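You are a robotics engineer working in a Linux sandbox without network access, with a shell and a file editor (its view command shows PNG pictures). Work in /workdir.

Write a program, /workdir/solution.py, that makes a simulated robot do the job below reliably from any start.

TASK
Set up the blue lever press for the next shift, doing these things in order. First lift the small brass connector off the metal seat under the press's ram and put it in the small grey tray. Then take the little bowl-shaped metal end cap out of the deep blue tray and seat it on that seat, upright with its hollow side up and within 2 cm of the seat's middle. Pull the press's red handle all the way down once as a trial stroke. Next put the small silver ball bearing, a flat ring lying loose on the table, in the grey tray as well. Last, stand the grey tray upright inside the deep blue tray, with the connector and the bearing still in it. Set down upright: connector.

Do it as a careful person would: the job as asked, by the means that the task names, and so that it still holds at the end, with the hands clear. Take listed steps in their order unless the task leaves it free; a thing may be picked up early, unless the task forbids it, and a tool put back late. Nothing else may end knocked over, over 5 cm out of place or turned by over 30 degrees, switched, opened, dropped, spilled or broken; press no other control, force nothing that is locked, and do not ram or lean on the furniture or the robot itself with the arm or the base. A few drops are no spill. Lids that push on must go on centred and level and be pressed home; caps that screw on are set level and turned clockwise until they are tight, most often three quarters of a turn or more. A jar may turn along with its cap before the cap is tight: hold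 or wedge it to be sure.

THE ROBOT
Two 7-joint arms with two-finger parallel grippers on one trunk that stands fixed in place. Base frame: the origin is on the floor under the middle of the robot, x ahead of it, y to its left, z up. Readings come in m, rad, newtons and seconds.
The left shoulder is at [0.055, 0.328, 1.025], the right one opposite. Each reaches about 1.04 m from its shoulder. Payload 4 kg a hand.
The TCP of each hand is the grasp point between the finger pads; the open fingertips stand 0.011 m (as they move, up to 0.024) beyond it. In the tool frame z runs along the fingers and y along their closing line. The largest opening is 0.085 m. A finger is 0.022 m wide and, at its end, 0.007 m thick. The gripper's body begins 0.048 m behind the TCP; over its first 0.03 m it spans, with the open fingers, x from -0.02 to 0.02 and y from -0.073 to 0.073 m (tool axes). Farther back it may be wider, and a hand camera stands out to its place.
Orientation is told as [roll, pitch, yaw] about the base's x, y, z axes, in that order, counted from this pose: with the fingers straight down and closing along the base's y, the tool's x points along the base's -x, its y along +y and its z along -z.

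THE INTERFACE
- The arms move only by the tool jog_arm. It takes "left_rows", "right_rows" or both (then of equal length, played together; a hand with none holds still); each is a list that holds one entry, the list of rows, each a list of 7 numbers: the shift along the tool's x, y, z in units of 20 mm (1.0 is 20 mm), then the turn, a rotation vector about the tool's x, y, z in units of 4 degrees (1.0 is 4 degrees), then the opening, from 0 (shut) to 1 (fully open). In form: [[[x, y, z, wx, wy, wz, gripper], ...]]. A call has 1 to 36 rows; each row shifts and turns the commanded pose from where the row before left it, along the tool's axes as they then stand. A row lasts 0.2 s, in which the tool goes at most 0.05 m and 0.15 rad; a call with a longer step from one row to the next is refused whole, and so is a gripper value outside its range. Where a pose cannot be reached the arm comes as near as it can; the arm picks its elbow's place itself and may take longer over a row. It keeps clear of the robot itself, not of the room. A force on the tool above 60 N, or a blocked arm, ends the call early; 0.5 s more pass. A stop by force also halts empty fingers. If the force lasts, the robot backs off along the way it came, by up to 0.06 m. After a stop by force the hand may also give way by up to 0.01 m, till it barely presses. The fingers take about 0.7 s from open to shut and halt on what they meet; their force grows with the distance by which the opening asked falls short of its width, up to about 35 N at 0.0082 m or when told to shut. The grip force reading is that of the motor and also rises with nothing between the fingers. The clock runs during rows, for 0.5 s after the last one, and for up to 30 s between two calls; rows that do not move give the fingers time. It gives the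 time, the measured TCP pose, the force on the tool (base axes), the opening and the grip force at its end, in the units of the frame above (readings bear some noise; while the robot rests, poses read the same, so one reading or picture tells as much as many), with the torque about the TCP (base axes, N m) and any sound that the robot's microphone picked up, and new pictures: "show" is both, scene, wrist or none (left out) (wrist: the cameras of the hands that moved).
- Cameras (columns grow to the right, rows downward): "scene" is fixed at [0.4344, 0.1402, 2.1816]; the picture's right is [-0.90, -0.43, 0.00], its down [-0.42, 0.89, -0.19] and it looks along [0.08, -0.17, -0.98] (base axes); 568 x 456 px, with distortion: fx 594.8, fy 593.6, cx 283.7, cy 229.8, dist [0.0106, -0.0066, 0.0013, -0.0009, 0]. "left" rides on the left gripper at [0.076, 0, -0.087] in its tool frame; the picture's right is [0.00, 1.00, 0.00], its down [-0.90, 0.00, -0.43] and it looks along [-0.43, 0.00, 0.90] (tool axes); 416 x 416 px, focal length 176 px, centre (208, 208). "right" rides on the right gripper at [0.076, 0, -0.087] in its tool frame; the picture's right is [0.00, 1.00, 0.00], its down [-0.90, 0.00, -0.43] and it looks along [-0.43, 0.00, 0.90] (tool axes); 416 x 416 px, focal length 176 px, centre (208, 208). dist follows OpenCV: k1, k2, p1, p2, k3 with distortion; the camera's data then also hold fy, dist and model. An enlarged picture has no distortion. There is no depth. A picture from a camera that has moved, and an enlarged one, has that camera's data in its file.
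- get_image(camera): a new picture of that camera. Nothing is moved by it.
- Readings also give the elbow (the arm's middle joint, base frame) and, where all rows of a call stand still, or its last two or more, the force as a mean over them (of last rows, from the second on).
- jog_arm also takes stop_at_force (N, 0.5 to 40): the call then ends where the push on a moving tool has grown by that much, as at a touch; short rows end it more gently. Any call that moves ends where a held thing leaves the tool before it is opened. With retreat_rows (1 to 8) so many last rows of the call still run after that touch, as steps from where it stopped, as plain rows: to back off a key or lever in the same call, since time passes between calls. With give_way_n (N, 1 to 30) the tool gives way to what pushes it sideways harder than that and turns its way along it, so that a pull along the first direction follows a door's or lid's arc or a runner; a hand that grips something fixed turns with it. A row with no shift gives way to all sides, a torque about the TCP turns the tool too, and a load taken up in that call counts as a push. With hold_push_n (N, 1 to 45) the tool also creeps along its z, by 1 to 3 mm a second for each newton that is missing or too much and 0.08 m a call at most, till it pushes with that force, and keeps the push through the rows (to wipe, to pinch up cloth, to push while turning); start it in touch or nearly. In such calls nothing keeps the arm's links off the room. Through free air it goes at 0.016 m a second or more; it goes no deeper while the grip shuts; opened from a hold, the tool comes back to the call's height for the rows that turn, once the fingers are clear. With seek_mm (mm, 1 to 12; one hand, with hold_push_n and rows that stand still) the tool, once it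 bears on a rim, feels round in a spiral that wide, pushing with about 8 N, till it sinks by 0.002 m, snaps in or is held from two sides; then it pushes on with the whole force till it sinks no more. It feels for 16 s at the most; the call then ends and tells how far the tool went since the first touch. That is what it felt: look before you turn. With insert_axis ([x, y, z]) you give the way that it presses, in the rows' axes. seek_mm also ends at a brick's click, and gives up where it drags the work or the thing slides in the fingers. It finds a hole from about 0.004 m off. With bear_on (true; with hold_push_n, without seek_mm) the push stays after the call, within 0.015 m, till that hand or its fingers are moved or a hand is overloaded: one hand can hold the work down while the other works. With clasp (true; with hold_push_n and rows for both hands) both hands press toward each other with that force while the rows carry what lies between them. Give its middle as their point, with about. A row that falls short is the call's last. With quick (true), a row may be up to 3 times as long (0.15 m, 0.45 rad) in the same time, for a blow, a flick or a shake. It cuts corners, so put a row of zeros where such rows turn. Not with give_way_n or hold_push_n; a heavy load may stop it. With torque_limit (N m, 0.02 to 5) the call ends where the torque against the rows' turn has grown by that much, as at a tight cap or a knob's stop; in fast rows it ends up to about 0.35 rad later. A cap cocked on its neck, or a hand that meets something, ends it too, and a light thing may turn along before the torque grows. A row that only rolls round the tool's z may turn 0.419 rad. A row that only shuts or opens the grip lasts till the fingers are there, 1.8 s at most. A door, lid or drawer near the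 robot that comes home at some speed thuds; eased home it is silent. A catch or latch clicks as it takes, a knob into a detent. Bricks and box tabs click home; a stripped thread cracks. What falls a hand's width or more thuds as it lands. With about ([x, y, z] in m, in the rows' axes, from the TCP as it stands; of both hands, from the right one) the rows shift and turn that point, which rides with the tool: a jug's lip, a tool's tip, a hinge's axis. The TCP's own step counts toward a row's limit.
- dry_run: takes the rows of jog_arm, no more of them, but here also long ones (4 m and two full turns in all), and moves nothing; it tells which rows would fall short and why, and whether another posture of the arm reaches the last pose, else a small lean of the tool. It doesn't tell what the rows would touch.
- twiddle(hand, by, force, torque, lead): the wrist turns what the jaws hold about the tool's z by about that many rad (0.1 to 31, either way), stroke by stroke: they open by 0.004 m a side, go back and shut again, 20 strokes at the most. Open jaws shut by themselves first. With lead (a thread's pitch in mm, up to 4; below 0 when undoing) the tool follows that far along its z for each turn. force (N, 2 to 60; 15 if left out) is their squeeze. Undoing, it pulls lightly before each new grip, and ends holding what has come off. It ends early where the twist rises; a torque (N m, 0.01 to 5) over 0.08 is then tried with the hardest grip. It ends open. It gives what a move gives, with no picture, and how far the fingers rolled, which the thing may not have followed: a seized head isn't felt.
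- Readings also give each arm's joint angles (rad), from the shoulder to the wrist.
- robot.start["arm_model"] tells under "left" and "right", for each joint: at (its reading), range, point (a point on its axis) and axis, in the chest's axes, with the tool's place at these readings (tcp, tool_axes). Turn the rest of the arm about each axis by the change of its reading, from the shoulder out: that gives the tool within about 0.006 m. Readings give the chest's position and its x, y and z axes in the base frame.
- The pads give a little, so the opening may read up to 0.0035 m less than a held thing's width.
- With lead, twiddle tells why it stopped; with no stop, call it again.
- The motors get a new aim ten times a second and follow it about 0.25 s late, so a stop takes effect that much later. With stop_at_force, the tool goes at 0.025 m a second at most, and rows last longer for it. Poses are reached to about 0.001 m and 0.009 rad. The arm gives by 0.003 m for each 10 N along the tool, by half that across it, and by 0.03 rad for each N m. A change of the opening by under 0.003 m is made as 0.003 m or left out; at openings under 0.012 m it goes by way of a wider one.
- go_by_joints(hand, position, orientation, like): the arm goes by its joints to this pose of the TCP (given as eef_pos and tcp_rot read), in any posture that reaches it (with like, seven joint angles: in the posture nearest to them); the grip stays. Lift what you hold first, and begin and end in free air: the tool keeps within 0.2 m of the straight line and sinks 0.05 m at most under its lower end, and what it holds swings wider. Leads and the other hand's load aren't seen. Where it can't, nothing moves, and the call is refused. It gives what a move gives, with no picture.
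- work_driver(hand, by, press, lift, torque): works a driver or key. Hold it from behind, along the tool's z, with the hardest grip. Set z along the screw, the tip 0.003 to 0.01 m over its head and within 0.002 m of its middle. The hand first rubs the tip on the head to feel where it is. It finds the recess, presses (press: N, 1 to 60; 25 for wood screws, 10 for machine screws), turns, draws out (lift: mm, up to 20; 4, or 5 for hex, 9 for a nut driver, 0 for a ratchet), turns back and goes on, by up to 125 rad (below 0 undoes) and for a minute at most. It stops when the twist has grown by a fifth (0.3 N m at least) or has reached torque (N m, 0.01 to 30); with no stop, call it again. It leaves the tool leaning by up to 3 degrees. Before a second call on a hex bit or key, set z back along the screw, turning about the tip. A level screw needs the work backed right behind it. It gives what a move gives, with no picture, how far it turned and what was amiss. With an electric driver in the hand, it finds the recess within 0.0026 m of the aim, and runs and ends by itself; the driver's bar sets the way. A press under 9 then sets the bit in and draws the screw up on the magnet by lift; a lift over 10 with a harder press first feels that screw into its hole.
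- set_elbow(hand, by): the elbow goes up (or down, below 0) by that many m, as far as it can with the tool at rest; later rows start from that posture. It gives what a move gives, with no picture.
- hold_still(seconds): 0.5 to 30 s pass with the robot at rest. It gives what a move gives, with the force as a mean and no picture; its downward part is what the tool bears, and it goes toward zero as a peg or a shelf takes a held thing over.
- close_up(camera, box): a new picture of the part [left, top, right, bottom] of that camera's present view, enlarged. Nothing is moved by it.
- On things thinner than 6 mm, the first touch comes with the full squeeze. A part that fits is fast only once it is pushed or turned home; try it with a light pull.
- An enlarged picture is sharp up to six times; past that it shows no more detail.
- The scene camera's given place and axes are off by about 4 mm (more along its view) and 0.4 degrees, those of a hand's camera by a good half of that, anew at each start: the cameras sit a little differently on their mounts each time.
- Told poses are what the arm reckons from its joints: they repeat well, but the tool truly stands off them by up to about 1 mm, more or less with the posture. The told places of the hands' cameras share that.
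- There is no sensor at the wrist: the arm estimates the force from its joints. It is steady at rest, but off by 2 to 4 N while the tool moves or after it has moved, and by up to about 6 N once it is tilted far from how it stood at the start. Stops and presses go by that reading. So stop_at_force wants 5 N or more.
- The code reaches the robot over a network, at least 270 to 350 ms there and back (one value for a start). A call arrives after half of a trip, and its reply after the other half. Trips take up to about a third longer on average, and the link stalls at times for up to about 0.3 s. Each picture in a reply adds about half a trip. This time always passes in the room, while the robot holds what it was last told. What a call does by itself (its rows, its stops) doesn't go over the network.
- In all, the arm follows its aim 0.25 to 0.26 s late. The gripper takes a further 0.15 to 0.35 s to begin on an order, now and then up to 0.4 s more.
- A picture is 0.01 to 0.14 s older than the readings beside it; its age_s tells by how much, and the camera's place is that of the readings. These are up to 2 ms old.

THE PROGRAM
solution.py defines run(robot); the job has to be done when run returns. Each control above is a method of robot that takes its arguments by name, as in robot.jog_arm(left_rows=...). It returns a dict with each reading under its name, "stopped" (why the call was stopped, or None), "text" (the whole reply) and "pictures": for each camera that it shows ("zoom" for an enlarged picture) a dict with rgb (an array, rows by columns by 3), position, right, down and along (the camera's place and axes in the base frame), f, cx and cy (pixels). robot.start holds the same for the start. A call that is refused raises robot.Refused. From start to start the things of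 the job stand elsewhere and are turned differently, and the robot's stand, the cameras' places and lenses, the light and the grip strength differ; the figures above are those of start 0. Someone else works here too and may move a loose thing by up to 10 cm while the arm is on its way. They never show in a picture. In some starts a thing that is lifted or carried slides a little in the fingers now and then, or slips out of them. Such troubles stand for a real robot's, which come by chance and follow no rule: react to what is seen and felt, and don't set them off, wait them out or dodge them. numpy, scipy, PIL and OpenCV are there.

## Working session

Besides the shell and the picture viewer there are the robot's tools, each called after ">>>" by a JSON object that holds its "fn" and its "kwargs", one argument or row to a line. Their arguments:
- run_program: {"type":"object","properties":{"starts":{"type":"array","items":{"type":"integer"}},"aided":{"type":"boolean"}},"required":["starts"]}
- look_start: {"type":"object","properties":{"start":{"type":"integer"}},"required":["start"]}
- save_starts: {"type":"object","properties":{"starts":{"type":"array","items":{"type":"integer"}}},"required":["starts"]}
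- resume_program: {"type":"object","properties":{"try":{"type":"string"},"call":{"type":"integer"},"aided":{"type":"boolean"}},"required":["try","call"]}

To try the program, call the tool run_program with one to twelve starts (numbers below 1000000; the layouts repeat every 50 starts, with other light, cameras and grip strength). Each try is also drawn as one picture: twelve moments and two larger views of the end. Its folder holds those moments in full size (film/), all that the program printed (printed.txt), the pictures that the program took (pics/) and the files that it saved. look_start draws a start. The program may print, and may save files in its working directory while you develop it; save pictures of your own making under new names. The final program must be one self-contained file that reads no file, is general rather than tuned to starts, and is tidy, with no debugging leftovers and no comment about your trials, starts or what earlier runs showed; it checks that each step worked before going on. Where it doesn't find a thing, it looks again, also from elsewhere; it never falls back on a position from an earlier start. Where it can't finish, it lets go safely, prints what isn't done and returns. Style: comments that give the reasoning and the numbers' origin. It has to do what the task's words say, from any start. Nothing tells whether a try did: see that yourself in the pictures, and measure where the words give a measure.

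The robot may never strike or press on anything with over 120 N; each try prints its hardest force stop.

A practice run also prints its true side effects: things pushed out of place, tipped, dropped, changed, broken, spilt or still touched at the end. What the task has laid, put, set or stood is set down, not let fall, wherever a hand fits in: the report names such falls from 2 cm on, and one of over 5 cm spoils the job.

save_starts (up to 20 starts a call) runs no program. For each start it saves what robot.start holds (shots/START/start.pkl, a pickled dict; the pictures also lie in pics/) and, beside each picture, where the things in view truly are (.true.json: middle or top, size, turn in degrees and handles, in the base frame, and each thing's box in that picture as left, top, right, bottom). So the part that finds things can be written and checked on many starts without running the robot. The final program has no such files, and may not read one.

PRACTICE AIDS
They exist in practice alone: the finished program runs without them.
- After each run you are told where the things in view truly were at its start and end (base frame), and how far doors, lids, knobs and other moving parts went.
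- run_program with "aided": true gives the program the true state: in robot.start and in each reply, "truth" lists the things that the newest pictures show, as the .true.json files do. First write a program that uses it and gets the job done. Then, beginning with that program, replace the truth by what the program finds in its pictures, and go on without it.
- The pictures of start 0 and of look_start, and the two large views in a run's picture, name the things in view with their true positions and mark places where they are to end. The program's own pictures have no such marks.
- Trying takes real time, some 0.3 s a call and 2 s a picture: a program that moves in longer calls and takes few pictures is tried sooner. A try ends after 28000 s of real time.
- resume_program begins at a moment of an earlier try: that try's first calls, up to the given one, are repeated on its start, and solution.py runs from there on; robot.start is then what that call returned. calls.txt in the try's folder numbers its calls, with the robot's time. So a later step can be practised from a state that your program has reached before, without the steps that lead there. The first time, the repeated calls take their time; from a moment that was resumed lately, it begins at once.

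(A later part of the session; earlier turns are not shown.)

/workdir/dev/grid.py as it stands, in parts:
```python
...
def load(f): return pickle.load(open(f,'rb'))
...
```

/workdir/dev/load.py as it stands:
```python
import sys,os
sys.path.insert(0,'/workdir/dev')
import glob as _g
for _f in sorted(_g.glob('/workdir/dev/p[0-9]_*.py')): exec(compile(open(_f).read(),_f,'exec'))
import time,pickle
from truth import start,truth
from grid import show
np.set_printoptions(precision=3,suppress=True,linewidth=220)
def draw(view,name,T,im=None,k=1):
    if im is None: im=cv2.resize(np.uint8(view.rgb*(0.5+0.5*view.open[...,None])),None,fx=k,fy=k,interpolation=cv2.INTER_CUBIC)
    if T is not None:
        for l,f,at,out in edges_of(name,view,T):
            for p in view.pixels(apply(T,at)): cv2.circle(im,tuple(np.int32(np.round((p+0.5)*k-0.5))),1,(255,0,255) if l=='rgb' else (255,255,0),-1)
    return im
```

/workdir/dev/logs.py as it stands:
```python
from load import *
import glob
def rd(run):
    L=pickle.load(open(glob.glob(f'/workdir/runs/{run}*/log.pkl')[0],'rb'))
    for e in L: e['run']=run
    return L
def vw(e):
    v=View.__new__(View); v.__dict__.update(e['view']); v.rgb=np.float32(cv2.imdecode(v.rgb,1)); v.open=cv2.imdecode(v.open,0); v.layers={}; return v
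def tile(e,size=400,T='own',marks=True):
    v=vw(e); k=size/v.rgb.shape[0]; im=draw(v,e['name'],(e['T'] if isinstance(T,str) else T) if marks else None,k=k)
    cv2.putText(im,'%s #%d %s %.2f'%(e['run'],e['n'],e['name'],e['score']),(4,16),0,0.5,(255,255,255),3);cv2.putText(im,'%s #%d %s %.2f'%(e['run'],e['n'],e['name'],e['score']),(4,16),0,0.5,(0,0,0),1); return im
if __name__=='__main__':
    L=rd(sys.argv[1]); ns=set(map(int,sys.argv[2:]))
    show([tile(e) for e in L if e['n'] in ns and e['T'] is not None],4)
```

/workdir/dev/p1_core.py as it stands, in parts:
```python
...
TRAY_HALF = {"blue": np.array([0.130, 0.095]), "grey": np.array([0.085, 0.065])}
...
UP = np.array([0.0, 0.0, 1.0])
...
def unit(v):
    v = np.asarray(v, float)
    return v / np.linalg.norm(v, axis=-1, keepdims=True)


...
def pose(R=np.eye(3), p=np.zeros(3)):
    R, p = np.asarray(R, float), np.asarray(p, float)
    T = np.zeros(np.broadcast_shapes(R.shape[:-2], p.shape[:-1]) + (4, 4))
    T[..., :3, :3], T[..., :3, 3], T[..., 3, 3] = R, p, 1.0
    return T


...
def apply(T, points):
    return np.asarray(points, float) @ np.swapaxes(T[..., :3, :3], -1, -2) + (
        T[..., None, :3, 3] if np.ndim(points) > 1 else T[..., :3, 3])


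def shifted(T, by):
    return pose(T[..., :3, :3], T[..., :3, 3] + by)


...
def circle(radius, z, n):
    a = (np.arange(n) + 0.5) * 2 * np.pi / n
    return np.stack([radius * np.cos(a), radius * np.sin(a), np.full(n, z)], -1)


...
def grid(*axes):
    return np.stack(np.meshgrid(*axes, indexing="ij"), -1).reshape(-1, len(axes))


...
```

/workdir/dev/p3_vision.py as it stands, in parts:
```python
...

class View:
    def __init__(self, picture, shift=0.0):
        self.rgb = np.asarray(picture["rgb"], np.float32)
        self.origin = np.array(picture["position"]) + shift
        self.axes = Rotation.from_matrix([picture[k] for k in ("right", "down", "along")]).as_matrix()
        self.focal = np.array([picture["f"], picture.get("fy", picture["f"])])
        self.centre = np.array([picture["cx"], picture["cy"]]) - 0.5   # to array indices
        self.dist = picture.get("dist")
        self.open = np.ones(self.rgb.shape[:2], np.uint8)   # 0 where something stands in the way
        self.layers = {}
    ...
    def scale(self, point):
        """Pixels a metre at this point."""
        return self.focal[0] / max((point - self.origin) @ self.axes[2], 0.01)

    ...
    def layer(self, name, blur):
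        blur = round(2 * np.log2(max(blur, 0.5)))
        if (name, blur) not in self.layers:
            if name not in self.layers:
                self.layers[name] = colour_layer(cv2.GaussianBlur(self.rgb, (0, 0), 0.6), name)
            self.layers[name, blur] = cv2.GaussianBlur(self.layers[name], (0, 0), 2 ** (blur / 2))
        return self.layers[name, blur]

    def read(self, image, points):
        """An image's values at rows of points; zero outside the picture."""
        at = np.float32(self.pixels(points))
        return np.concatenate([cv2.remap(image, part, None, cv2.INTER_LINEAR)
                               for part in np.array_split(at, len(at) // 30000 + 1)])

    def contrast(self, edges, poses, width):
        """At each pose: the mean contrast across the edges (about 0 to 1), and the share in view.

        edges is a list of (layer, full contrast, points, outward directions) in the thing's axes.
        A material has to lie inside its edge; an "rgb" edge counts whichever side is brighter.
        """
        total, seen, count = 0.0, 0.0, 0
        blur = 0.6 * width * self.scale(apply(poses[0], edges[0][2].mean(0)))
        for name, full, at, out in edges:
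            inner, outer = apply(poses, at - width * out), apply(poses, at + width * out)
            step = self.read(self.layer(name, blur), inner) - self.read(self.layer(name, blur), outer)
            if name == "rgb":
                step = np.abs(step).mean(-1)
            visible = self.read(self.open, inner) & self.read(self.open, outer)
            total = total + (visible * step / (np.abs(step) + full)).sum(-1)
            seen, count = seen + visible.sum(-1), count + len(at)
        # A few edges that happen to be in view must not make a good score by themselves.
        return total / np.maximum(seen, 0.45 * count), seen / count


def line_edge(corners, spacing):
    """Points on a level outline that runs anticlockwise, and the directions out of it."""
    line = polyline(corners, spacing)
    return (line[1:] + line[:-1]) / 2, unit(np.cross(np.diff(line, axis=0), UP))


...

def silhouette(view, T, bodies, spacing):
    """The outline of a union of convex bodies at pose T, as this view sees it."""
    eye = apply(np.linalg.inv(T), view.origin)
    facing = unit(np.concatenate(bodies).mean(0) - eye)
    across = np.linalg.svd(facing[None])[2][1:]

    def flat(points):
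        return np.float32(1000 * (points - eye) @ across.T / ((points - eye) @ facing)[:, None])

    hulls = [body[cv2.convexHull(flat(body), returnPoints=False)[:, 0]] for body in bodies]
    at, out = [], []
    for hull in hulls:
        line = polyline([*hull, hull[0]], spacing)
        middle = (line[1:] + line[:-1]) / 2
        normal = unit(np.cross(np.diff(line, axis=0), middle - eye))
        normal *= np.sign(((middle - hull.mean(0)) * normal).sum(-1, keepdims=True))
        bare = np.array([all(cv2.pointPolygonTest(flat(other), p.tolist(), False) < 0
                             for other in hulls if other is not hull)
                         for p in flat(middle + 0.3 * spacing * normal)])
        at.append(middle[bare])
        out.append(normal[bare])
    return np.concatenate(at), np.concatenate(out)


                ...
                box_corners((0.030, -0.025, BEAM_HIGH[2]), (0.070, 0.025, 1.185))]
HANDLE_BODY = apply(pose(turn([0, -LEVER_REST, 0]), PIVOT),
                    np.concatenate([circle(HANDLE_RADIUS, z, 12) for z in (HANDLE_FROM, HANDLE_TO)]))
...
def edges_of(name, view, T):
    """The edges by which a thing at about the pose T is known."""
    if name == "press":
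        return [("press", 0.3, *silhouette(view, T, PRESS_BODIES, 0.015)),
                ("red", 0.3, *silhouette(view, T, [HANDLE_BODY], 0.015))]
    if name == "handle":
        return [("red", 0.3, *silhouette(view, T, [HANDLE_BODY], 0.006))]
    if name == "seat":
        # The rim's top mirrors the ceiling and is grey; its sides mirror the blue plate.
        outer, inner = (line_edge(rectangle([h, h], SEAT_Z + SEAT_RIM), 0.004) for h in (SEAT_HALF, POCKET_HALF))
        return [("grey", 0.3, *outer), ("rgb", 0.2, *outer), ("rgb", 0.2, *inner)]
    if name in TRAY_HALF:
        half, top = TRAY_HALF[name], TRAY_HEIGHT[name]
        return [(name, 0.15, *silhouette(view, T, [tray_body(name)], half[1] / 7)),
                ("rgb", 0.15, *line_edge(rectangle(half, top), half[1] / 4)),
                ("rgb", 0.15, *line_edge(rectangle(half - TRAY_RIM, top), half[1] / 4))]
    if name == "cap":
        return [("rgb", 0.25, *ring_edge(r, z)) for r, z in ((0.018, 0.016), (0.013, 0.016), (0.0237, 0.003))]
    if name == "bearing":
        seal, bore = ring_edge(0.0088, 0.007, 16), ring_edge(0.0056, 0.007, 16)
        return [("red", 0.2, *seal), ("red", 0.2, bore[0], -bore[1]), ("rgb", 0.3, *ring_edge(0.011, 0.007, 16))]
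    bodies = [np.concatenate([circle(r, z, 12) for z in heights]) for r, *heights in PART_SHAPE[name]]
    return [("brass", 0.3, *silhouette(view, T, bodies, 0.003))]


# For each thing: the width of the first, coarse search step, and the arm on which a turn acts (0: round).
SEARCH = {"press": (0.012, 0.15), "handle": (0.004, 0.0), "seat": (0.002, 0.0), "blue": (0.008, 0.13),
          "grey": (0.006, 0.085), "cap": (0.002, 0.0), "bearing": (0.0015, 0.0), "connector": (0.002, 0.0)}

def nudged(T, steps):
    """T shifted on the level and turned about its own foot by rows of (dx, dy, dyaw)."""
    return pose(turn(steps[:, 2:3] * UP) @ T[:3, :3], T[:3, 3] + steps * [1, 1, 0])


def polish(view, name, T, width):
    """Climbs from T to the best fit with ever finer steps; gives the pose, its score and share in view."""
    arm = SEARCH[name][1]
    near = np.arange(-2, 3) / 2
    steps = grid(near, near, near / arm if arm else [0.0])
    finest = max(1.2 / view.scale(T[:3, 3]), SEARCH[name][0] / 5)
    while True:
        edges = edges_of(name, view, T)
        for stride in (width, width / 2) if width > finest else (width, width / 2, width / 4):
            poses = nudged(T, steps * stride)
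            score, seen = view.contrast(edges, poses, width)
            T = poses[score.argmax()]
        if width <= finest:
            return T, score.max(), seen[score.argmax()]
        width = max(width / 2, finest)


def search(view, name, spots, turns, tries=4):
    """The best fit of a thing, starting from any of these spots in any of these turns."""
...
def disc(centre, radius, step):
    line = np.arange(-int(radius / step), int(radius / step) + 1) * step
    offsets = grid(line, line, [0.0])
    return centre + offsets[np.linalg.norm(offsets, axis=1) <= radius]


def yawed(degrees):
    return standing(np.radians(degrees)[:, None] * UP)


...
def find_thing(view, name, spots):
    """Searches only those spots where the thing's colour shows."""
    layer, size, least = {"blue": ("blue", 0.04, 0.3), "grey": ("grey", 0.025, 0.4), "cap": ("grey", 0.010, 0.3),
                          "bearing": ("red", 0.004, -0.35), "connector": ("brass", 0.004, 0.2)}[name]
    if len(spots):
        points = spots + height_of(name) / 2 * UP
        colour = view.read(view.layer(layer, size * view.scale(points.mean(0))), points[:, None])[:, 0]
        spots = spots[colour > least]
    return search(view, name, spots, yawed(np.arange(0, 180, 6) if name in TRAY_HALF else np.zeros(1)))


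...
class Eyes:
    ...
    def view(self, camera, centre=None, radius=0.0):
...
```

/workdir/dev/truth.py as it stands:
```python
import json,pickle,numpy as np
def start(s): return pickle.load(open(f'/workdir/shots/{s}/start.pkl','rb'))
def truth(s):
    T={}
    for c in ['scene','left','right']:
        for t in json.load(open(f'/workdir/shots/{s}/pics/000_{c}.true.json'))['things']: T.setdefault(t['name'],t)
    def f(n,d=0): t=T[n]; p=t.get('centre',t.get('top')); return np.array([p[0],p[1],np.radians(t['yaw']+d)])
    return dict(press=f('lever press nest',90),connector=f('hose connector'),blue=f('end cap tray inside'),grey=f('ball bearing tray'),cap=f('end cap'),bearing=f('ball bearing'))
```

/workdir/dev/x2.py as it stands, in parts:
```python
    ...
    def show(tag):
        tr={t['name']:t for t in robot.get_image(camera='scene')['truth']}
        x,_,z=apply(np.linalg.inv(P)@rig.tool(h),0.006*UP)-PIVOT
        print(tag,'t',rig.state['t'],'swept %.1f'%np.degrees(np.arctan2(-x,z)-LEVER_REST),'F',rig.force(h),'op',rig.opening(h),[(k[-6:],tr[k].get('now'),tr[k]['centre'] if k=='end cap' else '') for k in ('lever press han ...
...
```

View /workdir/m.png

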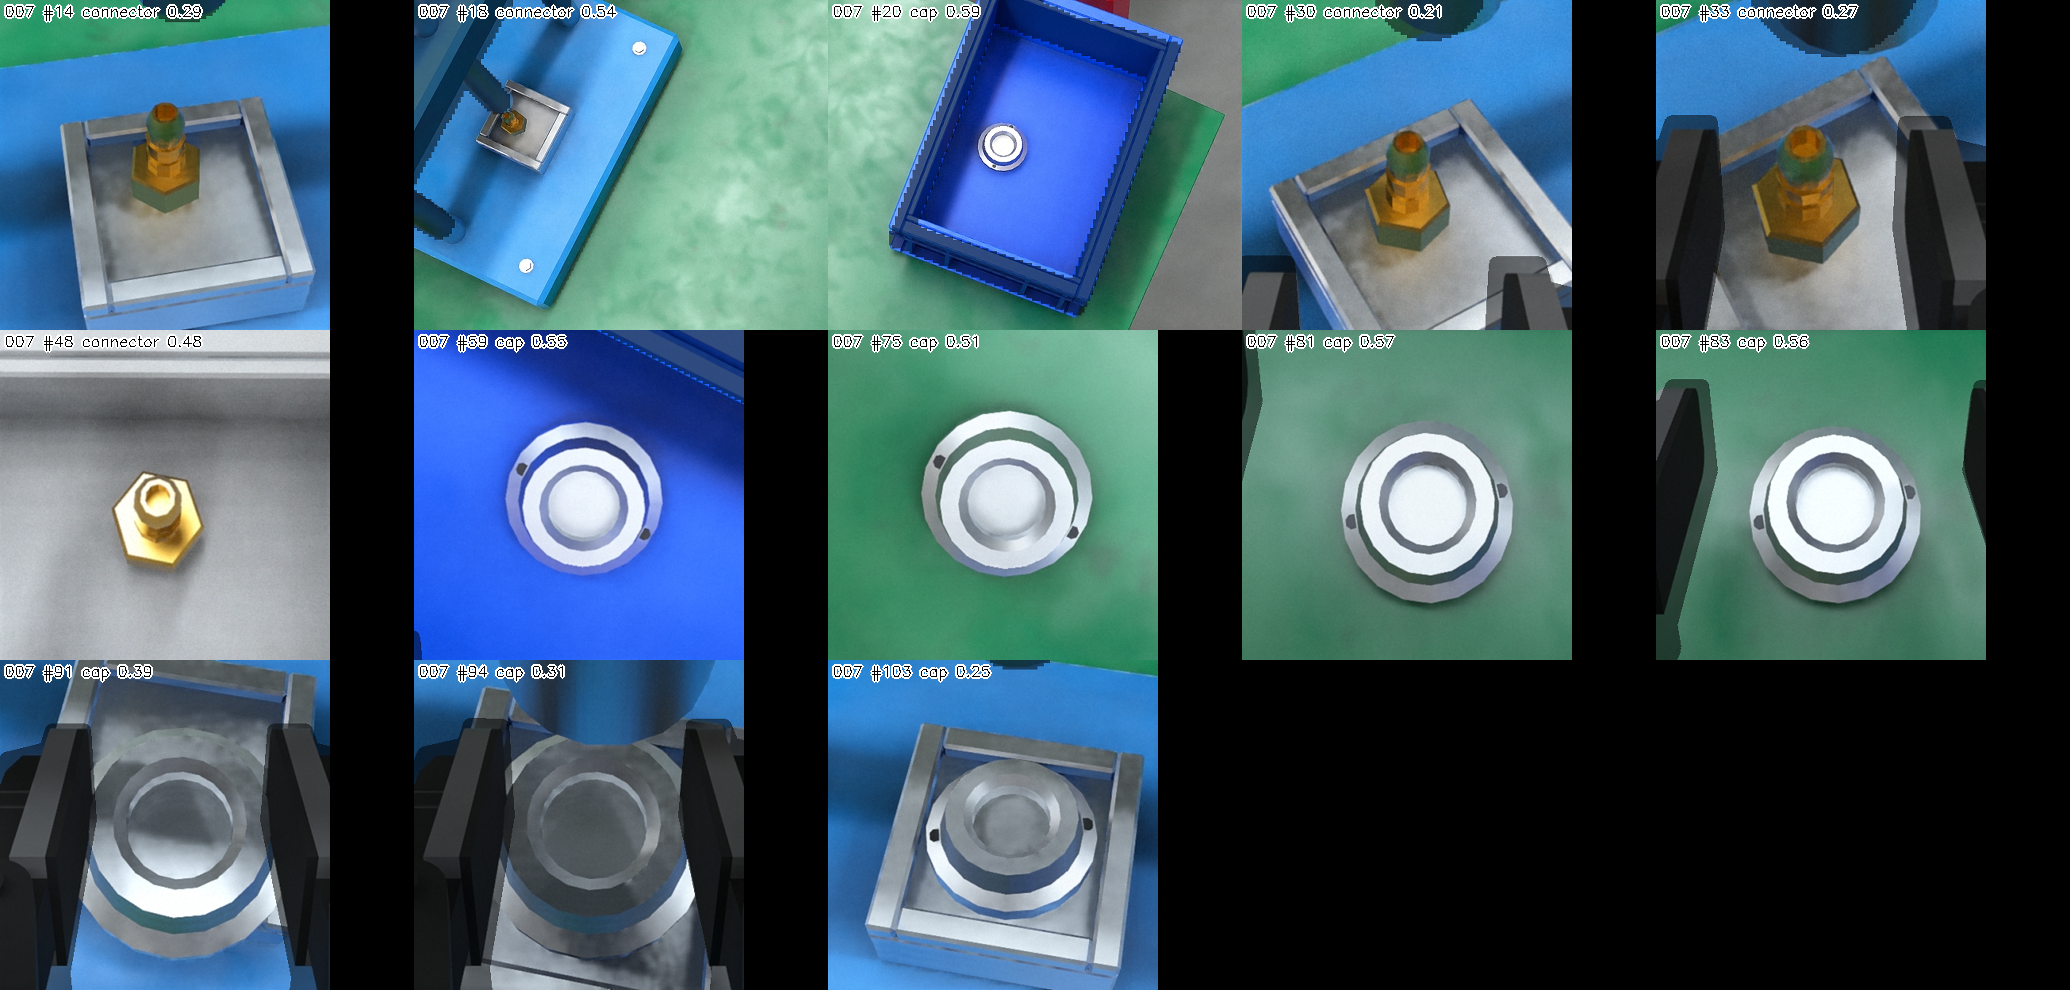

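```bash
cd /workdir/dev; python - <<'E'
s=open('p3_vision.py').read()
s=s.replace('''def silhouette(view, T, bodies, spacing):''','''def unhidden(view, T, outlines, profile, spacing):
    """Those points on a turned part's outlines that the part itself does not hide, and the directions across them.

    profile is the part's half section, as (radius, height) corners.
    """
    eye = apply(np.linalg.inv(T), view.origin)
    at, out = map(np.concatenate, zip(*(line_edge([*line, line[0]], spacing) for line in outlines)))
    sight = unit(eye - at)
    ray = at[:, None] + np.arange(0.0015, 0.04, 0.001)[:, None] * sight[:, None]
    r, z = np.hypot(ray[..., :1], ray[..., 1:2]), ray[..., 2:]
    (r0, z0), (r1, z1) = np.transpose(profile), np.roll(profile, 1, 0).T
    crossings = ((z0 > z) != (z1 > z)) & (r < r0 + (z - z0) * (r1 - r0) / (z1 - z0 + 1e-12))
    bare = ~np.any(crossings.sum(-1) % 2, 1)
    return at[bare], unit(np.cross(np.cross(UP, out), sight))[bare]


def silhouette(view, T, bodies, spacing):''')
s=s.replace('''HANDLE_BODY = apply(''','''CAP_PROFILE = [(0.0235, 0.0), (0.0235, 0.003), (0.0196, 0.003), (0.018, 0.016), (0.013, 0.016), (0.0107, 0.0135),
               (0.0107, 0.009), (0.0, 0.009), (0.0, 0.0)]
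HEXAGON, BARB_TIP = circle(0.012, 0.0105, 6), circle(0.004, 0.036, 12)
CONNECTOR_BODIES = [np.concatenate([HEXAGON, HEXAGON * [1, 1, 0]]),
                    np.concatenate([circle(0.0057, 0.0105, 12), circle(0.0057, 0.031, 12), BARB_TIP])]
BARB_PROFILE = [(0.0057, 0.0), (0.0057, 0.031), (0.004, 0.036), (0.0, 0.036), (0.0, 0.0)]
HANDLE_BODY = apply(''')
i=s.index('''    if name == "cap":
        return [("rgb", 0.25'''); j=s.index('    if name == "bearing":\n        seal')
s=s[:i]+'''    if name == "cap":
        return [("rgb", 0.15, *unhidden(view, T, [circle(r, z, 24) for r, z in CAP_PROFILE[:6]], CAP_PROFILE, 1.0))]
'''+s[j:]
i=s.index("    bodies = [np.concatenate([circle(r, z, 12) for z in heights])"); j=s.index("# For each thing: the width")
s=s[:i]+'''    # The connector's sides mirror the mat; only what faces up is sure to look like brass.
    tops = unhidden(view, T, [HEXAGON, BARB_TIP], BARB_PROFILE, 0.003)
    return [("brass", 0.3, *tops), ("rgb", 0.15, *tops), ("rgb", 0.15, *silhouette(view, T, CONNECTOR_BODIES, 0.003))]


'''+s[j:]
s=s.replace('''    if name == "handle":
        return [("red", 0.3, *silhouette(view, T, [HANDLE_BODY], 0.006))]
''','')
s=s.replace('"handle": (0.004, 0.0), ','').replace('"connector": (0.002, 0.0)}','"connector": (0.002, 0.012)}')
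s=s.replace('''    steps = grid(near, near, near / arm if arm else [0.0])
''','''    # A round part's rings lie close together, so the search reaches past the next one.
    steps = grid(near, near, near / arm) if arm else grid(*[np.arange(-8, 9) / 2] * 2, [0.0])
''')
s=s.replace('''    return search(view, name, spots, yawed(np.arange(0, 180, 6) if name in TRAY_HALF else np.zeros(1)))''','''    turns = np.arange(0, 180, 6) if name in TRAY_HALF else np.arange(0, 60, 15) if name == "connector" else np.zeros(1)
    return search(view, name, spots, yawed(turns))''')
open('p3_vision.py','w').write(s)
E
cat > refit.py <<'E'
from logs import *
import load
def refit(e,reach=0.015,name=None):
    name=name or e['name']; v=vw(e); t=e['truth'][name]; c=np.array([*t['centre'][:2],t['foot_top_z'][0]])
    t0=time.time(); T,sc,seen=load.find_thing(v,name,disc(c+[0.003,-0.002,0],reach,SEARCH[name][0]))
    if T is None: print(e['run'],e['n'],name,'none'); return dict(e,T=None)
    print(e['run'],e['n'],name,e['cam'],'s%.2f (was %.2f) v%.2f'%(sc,e['score'],seen),'err',np.round((T[:2,3]-c[:2])*1e3,1),'%.1fs'%(time.time()-t0))
    return dict(e,T=T,score=sc)
if __name__=='__main__':
    L=rd(sys.argv[1]); ns=set(map(int,sys.argv[2:])); out=[]
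    for e in L:
        if e['n'] in ns and e['T'] is not None: ns.discard(e['n']); out.append(tile(refit(e),380))
    show(out,5)
E
python refit.py 007 14 18 30 33 48 20 59 75 81 83 91 94 103
```

```text
007 14 connector rightz s0.62 (was 0.29) v1.00 err [2.5 0.3] 0.2s
007 18 connector scenez s0.64 (was 0.54) v0.90 err [ 2.1 -0.4] 0.2s
007 20 cap scenez s0.67 (was 0.59) v1.00 err [ 3.2 -1.4] 0.3s
007 30 connector leftz s0.62 (was 0.21) v1.00 err [ 1.2 -2.1] 0.2s
007 33 connector leftz s0.66 (was 0.27) v1.00 err [ 1.  -1.5] 0.2s
007 48 connector leftz s0.45 (was 0.48) v1.00 err [1.1 0.4] 0.2s
007 59 cap rightz s0.61 (was 0.55) v1.00 err [2.3 1.9] 0.3s
007 75 cap rightz s0.57 (was 0.51) v1.00 err [0.8 1.6] 0.3s
007 81 cap rightz s0.63 (was 0.57) v1.00 err [0.8 0.3] 0.3s
007 83 cap rightz s0.62 (was 0.56) v1.00 err [0.5 0.9] 0.3s
007 91 cap rightz s0.50 (was 0.39) v0.87 err [0.8 0.9] 0.3s
007 94 cap rightz s0.44 (was 0.31) v0.87 err [0.7 0.8] 0.3s
007 103 cap rightz s0.32 (was 0.25) v1.00 err [-4.  -0.6] 0.3s
```

View /workdir/m.png

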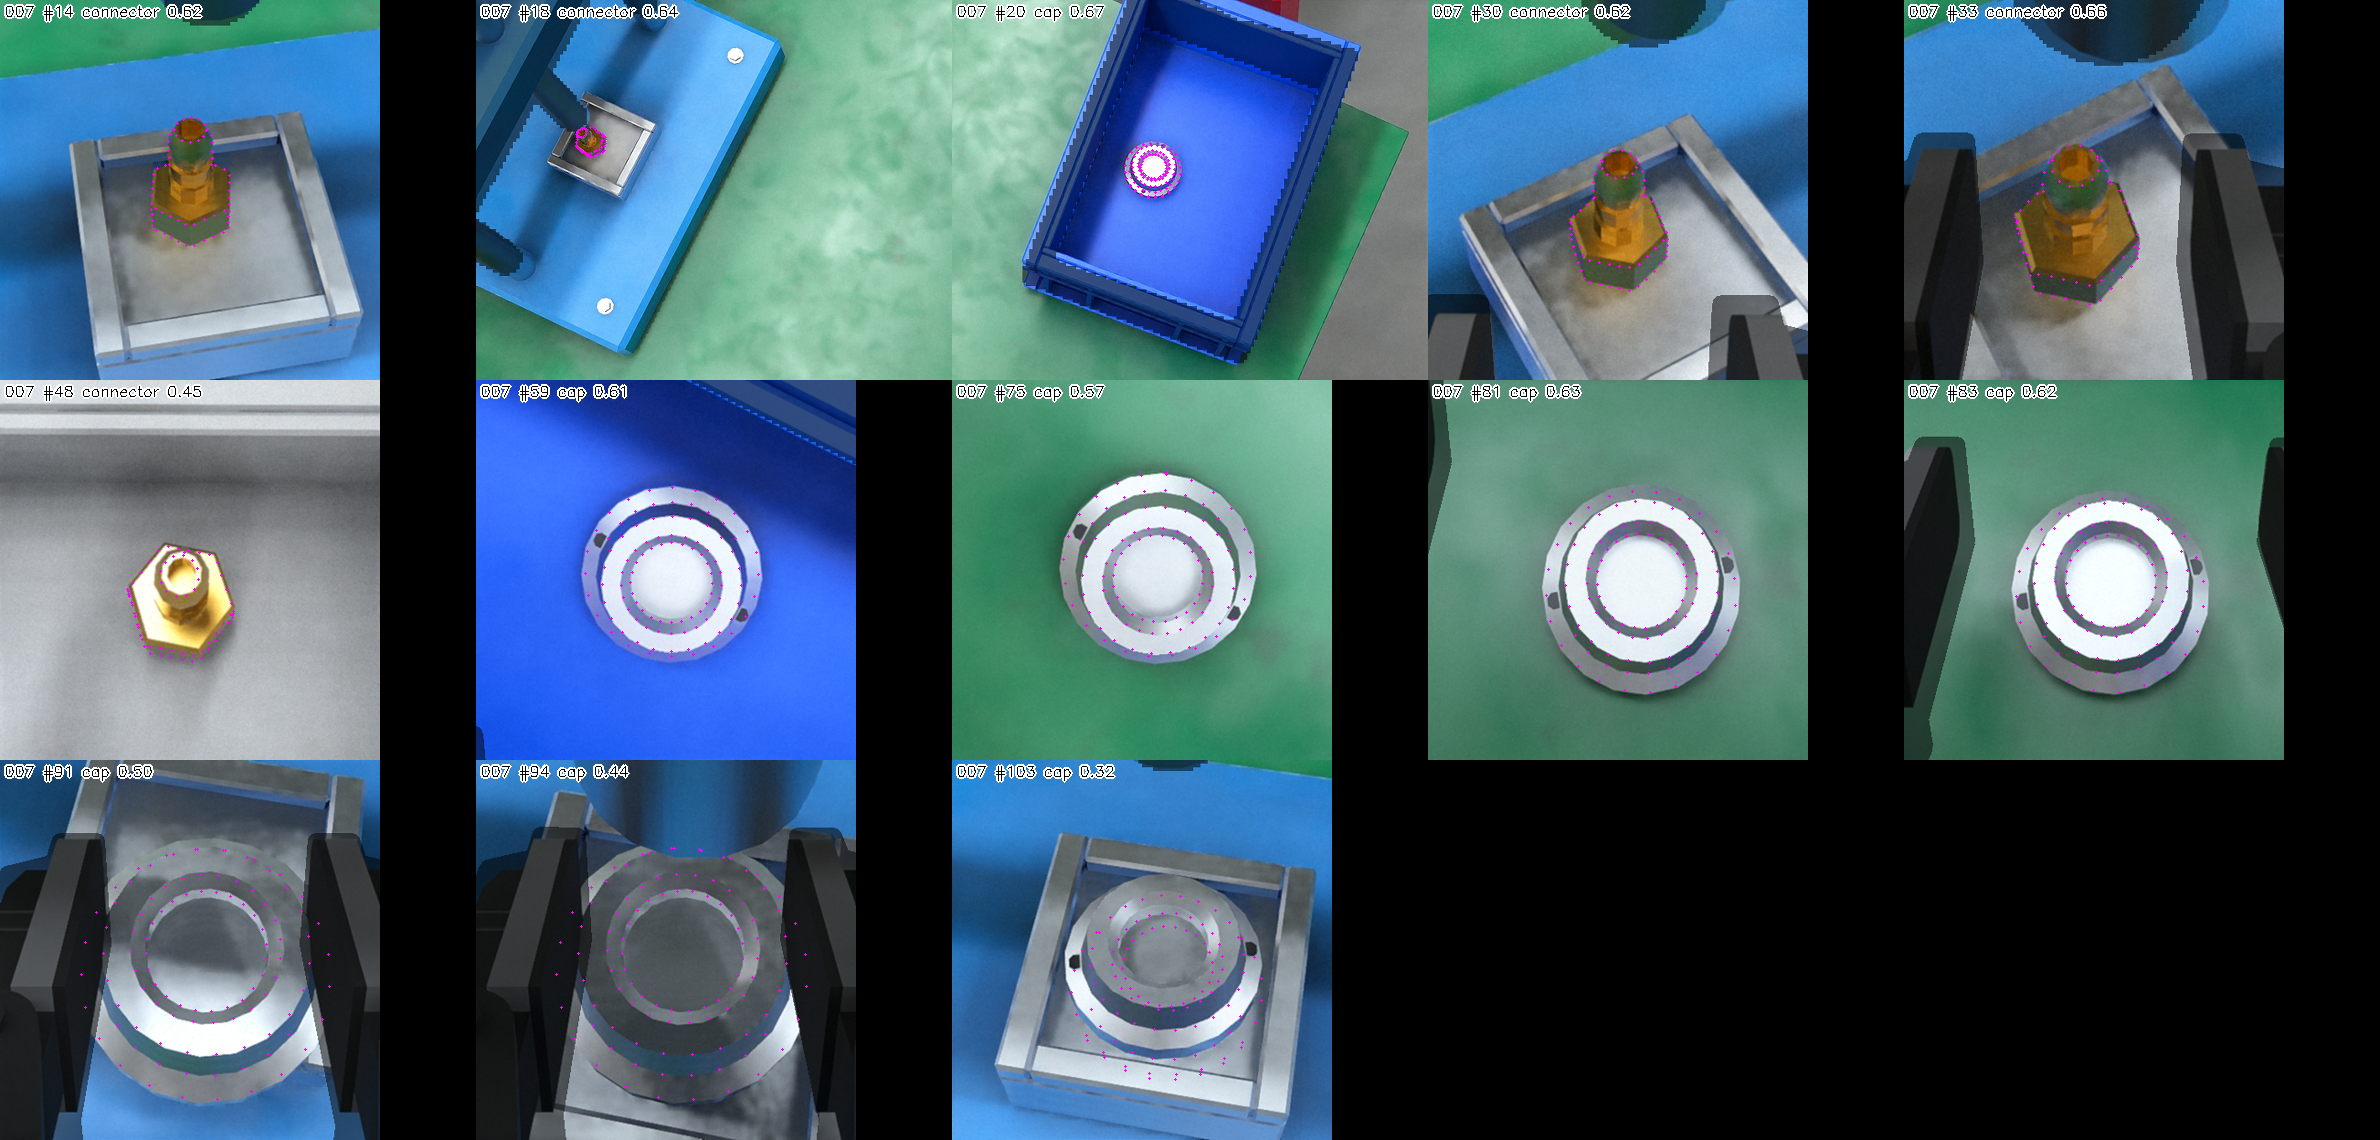

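```bash
cd /workdir/dev; python - <<'E'
from logs import *
L=rd('007'); e=[e for e in L if e['n']==103][0]; v=vw(e); c=np.array([0.881,-0.020,0.81])
T=pose(p=c); ed=edges_of('cap',v,T)
xs=np.arange(-8,9)*0.001
for w in (0.002,0.001,0.0005):
    print(w,np.round(v.contrast(ed,nudged(T,grid(xs,[0.001],[0.])),w)[0],2))
pts=c+grid(xs,[0.001],[0.008]); print(v.read(v.layer('grey',0.01*v.scale(c)),pts[:,None])[:,0])
print(polish(v,'cap',T,0.001)[1:],polish(v,'cap',T,0.001)[0][:3,3])
E
```

```text
0.002 [0.47 0.46 0.48 0.51 0.52 0.51 0.48 0.45 0.46 0.49 0.5  0.5  0.49 0.46 0.46 0.47 0.47]
0.001 [0.37 0.36 0.4  0.44 0.44 0.4  0.39 0.38 0.44 0.46 0.5  0.5  0.44 0.38 0.37 0.39 0.41]
0.0005 [0.24 0.23 0.26 0.31 0.33 0.27 0.26 0.26 0.29 0.35 0.41 0.39 0.31 0.23 0.21 0.25 0.28]
[0.754 0.761 0.769 0.777 0.784 0.79  0.797 0.803 0.808 0.812 0.816 0.819 0.821 0.822 0.823 0.822 0.82 ]
(np.float64(0.40845171610514325), np.float64(1.0)) [ 0.883 -0.019  0.81 ]
```

```bash
cd /workdir/dev; cat > fitprof.py <<'E'
from logs import *
import load
L=rd('007'); items=[]
for n in (59,61,75,81,83,91,94,103):
    e=[e for e in L if e['n']==n and e['name']=='cap'][0]; t=e['truth']['cap']; v=vw(e)
    T=polish(v,'cap',pose(p=[t['centre'][0]+0.001,t['centre'][1]+0.001,t['foot_top_z'][0]]),0.0005)[0]; items.append([v,T])
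P=np.array(CAP_PROFILE)
def ring(v,T,k,P):
    at,out=unhidden(v,T,[circle(*P[k],72)],[tuple(p) for p in P],1.0)
    return [('rgb',0.15,at,out)] if len(at)>3 else None
for it in range(3):
    for k in range(7):
        best=None
        for dr in np.arange(-6,7)*0.0001:
            for dz in ([0] if k in(0,3) else np.arange(-3,4)*0.0003):
                Q=P.copy(); Q[k]+=[dr,dz]; s=0
                for v,T in items:
                    ed=ring(v,T,k,Q)
                    if ed: s+=v.contrast(ed,T[None],0.0003)[0][0]
                if best is None or s>best[0]: best=(s,Q)
        P=best[1]; print(it,k,P[k]*1e3,'%.2f'%(best[0]/len(items)))
    load.CAP_PROFILE[:]=[tuple(p) for p in P]
    for i in items:
        ed=edges_of('cap',*i); ps=shifted(i[1],grid(*[np.arange(-4,5)*0.00015]*3)); sc=i[0].contrast(ed,ps,0.0003)[0]; i[1]=ps[sc.argmax()]; print(i[1][:3,3]*1e3,'%.2f'%sc.max())
E
timeout 500 python fitprof.py
```

```text
0 0 [23.5  0. ] 0.63
0 1 [24.   3.9] 0.45
0 2 [19.5  3.9] 0.55
0 3 [18.1 16. ] 0.66
0 4 [13.1 16.3] 0.60
0 5 [10.7 13.8] 0.54
0 6 [10.8  9. ] 0.50
[ 515.325 -242.125  757.6  ] 0.65
[ 514.4  -241.9   757.45] 0.63
[613.825  -9.45  750.6  ] 0.60
[613.8   -10.525 750.6  ] 0.65
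[613.475  -9.975 750.6  ] 0.65
[858.675 -23.2   833.6  ] 0.54
[881.575 -18.325 816.6  ] 0.47
[882.35 -18.6  810.6 ] 0.40
1 0 [23.9  0. ] 0.53
1 1 [24.   4.8] 0.55
1 2 [19.6  4.8] 0.61
1 3 [18. 16.] 0.66
1 4 [13.1 16. ] 0.60
1 5 [10.7 13.5] 0.54
1 6 [10.8  8.7] 0.51
[ 515.475 -241.975  758.2  ] 0.67
[ 514.55 -241.75  758.05] 0.64
[613.975  -9.3   751.2  ] 0.64
[613.8   -10.525 751.2  ] 0.67
[613.475  -9.975 751.2  ] 0.67
[858.675 -23.2   834.2  ] 0.55
[881.425 -18.175 817.2  ] 0.49
[882.2  -18.75 811.05] 0.46
2 0 [23.9  0. ] 0.51
2 1 [23.9  5.7] 0.61
2 2 [19.6  5.7] 0.65
2 3 [17.9 16. ] 0.66
2 4 [13. 16.] 0.60
2 5 [10.7 13.5] 0.54
2 6 [10.8  8.4] 0.51
[ 515.625 -241.975  758.8  ] 0.68
[ 514.85 -241.6   758.65] 0.65
[614.125  -9.15  751.8  ] 0.64
[613.8   -10.675 751.8  ] 0.67
[613.325 -10.125 751.8  ] 0.69
[858.375 -23.2   834.8  ] 0.56
[881.275 -18.325 817.8  ] 0.50
[881.9  -18.75 811.65] 0.49
```

```bash
cd /workdir/dev; sed -i 's/for it in range(3)/for it in range(6)/; s/grid(\*\[np.arange(-4,5)\*0.00015\]\*3)/grid(*[np.arange(-4,5)*0.00015]*2,[0.])/; s/for dz in (\[0\] if k in(0,3) else/for dz in ([0] if k in(3,) else/' fitprof.py; cat >> fitprof.py <<'E'
show([draw(v,'cap',T,k=1.3) for v,T in items[3:]],3)
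E
timeout 550 python fitprof.py | tail -15
```

```text
5 0 [24.   3.9] 0.64
5 1 [24.   6.3] 0.61
5 2 [19.8  7.8] 0.71
5 3 [18.1 16. ] 0.66
5 4 [13.1 16.3] 0.60
5 5 [10.8 13.8] 0.55
5 6 [10.8  9. ] 0.51
[ 515.325 -242.125  757.   ] 0.68
[ 514.4 -241.9  757. ] 0.67
[613.825  -9.45  750.   ] 0.65
[613.95  -10.525 750.   ] 0.68
[613.625  -9.975 750.   ] 0.68
[858.825 -23.2   833.   ] 0.53
[881.725 -18.175 816.   ] 0.48
[882.65 -18.6  810.  ] 0.50
```

View /workdir/m.png

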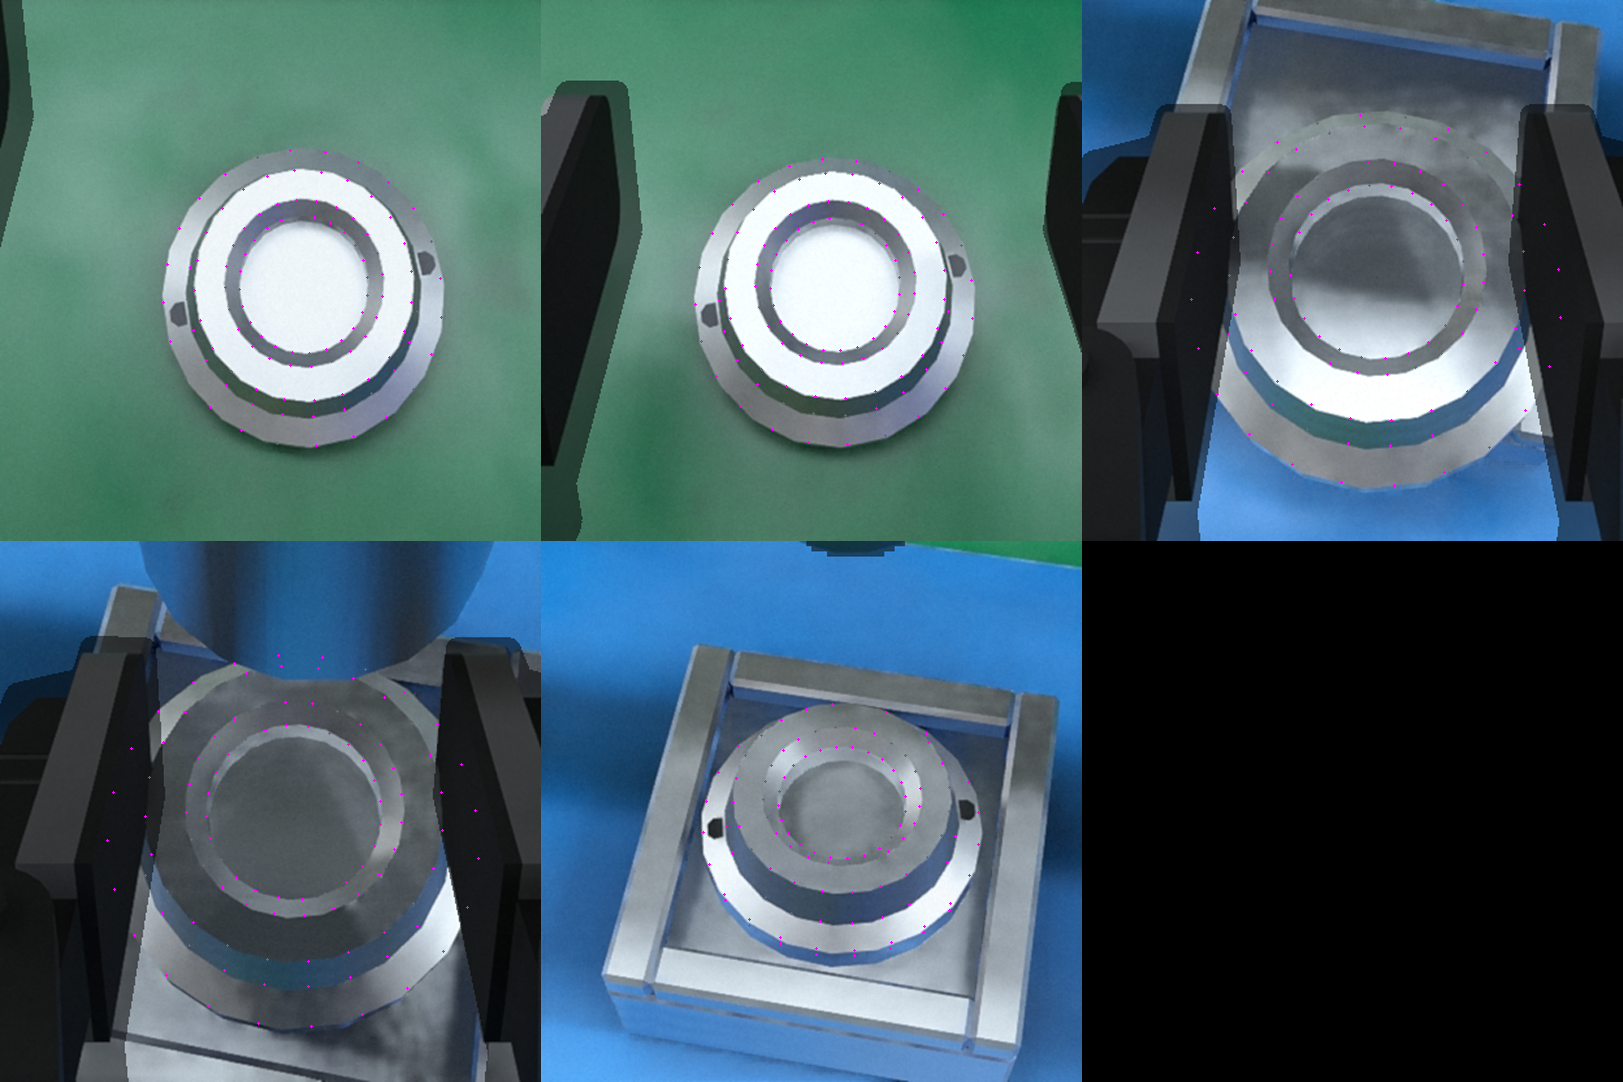

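```bash
cd /workdir/dev; python - <<'E'
s=open('p3_vision.py').read()
i=s.index("CAP_PROFILE = "); j=s.index("HEXAGON, BARB_TIP")
s=s[:i]+'''CAP_PROFILE = [(0.024, 0.004), (0.024, 0.0063), (0.0198, 0.0078), (0.0181, 0.016), (0.0131, 0.016), (0.0108, 0.0136),
               (0.0108, 0.009), (0.0, 0.009), (0.0, 0.004)]
'''+s[j:]
s=s.replace('''            inner, outer = apply(poses, at - width * out), apply(poses, at + width * out)
            step = self.read(self.layer(name, blur), inner) - self.read(self.layer(name, blur), outer)
            if name == "rgb":
                step = np.abs(step).mean(-1)
            visible = self.read(self.open, inner) & self.read(self.open, outer)
''','''            def change(way):
                ends = [apply(poses, at + side * width * way) for side in (-1, 1)]
                return self.read(self.layer(name, blur), ends[0]) - self.read(self.layer(name, blur), ends[1]), ends

            step, (inner, outer) = change(out)
            if name == "rgb":   # an edge that crosses the expected one does not count
                lengthwise = change(unit(np.cross(out, at - apply(np.linalg.inv(poses[0]), self.origin))))[0]
                step = np.maximum(np.abs(step).mean(-1) - KK * np.abs(lengthwise).mean(-1), 0)
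            visible = self.read(self.open, inner) & self.read(self.open, outer)
''')
s=s.replace("class View:","KK = 2\nclass View:")
open('p3_vision.py','w').write(s)
E
python - <<'E'
from logs import *
import load
L=rd('007')
for n,c in ((103,[0.8826,-0.0186,0.81]),(94,[0.8817,-0.0182,0.816])):
  e=[e for e in L if e['n']==n and e['name']=='cap'][0]; v=vw(e); c=np.array(c)
  T=pose(p=c); ed=edges_of('cap',v,T)
  xs=np.arange(-10,11)*0.001
  for kk in (0,1,2):
    load.KK=kk
    for w in (0.002,0.001,0.0005):
        S=v.contrast(ed,nudged(T,grid(xs,xs,[0.])),w)[0].reshape(21,21); m=S.copy(); m[8:13,8:13]=0
        print(n,kk,w,np.round(S[2:-2,10],2),'other %.2f'%m.max())
E
```

```text
103 0 0.002 [0.46 0.5  0.53 0.53 0.51 0.48 0.49 0.52 0.53 0.52 0.48 0.44 0.46 0.49 0.48 0.47 0.44] other 0.53
103 0 0.001 [0.37 0.43 0.45 0.43 0.41 0.38 0.45 0.52 0.55 0.52 0.42 0.34 0.38 0.43 0.42 0.41 0.37] other 0.48
103 0 0.0005 [0.24 0.29 0.31 0.29 0.24 0.26 0.3  0.4  0.54 0.39 0.25 0.21 0.21 0.29 0.3  0.28 0.23] other 0.34
103 1 0.002 [0.28 0.35 0.39 0.43 0.41 0.37 0.37 0.4  0.41 0.39 0.33 0.26 0.28 0.31 0.3  0.28 0.23] other 0.43
103 1 0.001 [0.25 0.31 0.36 0.35 0.31 0.3  0.36 0.44 0.48 0.44 0.3  0.22 0.25 0.29 0.27 0.24 0.19] other 0.38
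103 1 0.0005 [0.16 0.21 0.25 0.23 0.16 0.19 0.24 0.34 0.48 0.33 0.18 0.14 0.12 0.19 0.2  0.16 0.12] other 0.27
103 2 0.002 [0.17 0.22 0.27 0.33 0.33 0.29 0.29 0.32 0.34 0.31 0.24 0.15 0.18 0.21 0.2  0.19 0.14] other 0.33
103 2 0.001 [0.15 0.22 0.29 0.28 0.23 0.24 0.29 0.39 0.42 0.36 0.22 0.13 0.15 0.2  0.2  0.15 0.1 ] other 0.29
103 2 0.0005 [0.1  0.16 0.2  0.18 0.12 0.16 0.2  0.3  0.44 0.28 0.13 0.08 0.07 0.14 0.15 0.09 0.07] other 0.21
94 0 0.002 [0.46 0.46 0.46 0.46 0.46 0.49 0.54 0.52 0.48 0.46 0.43 0.44 0.43 0.4  0.4  0.39 0.38] other 0.51
94 0 0.001 [0.4  0.38 0.35 0.36 0.36 0.43 0.47 0.47 0.5  0.43 0.33 0.32 0.32 0.31 0.29 0.31 0.31] other 0.43
94 0 0.0005 [0.3  0.25 0.22 0.27 0.25 0.31 0.32 0.34 0.5  0.3  0.22 0.22 0.21 0.24 0.2  0.24 0.22] other 0.31
94 1 0.002 [0.27 0.27 0.28 0.29 0.3  0.34 0.4  0.38 0.34 0.31 0.27 0.27 0.24 0.23 0.23 0.2  0.18] other 0.36
94 1 0.001 [0.26 0.23 0.22 0.22 0.24 0.35 0.36 0.36 0.42 0.34 0.22 0.21 0.18 0.18 0.15 0.18 0.17] other 0.35
94 1 0.0005 [0.21 0.15 0.13 0.18 0.17 0.25 0.24 0.24 0.44 0.22 0.15 0.15 0.12 0.15 0.11 0.13 0.11] other 0.25
94 2 0.002 [0.18 0.17 0.15 0.17 0.19 0.23 0.27 0.27 0.23 0.22 0.17 0.16 0.15 0.14 0.15 0.12 0.1 ] other 0.24
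94 2 0.001 [0.16 0.15 0.12 0.15 0.16 0.27 0.28 0.27 0.36 0.26 0.16 0.15 0.12 0.11 0.1  0.13 0.11] other 0.27
94 2 0.0005 [0.13 0.09 0.08 0.13 0.12 0.2  0.19 0.18 0.39 0.17 0.1  0.1  0.07 0.1  0.07 0.09 0.07] other 0.20
```

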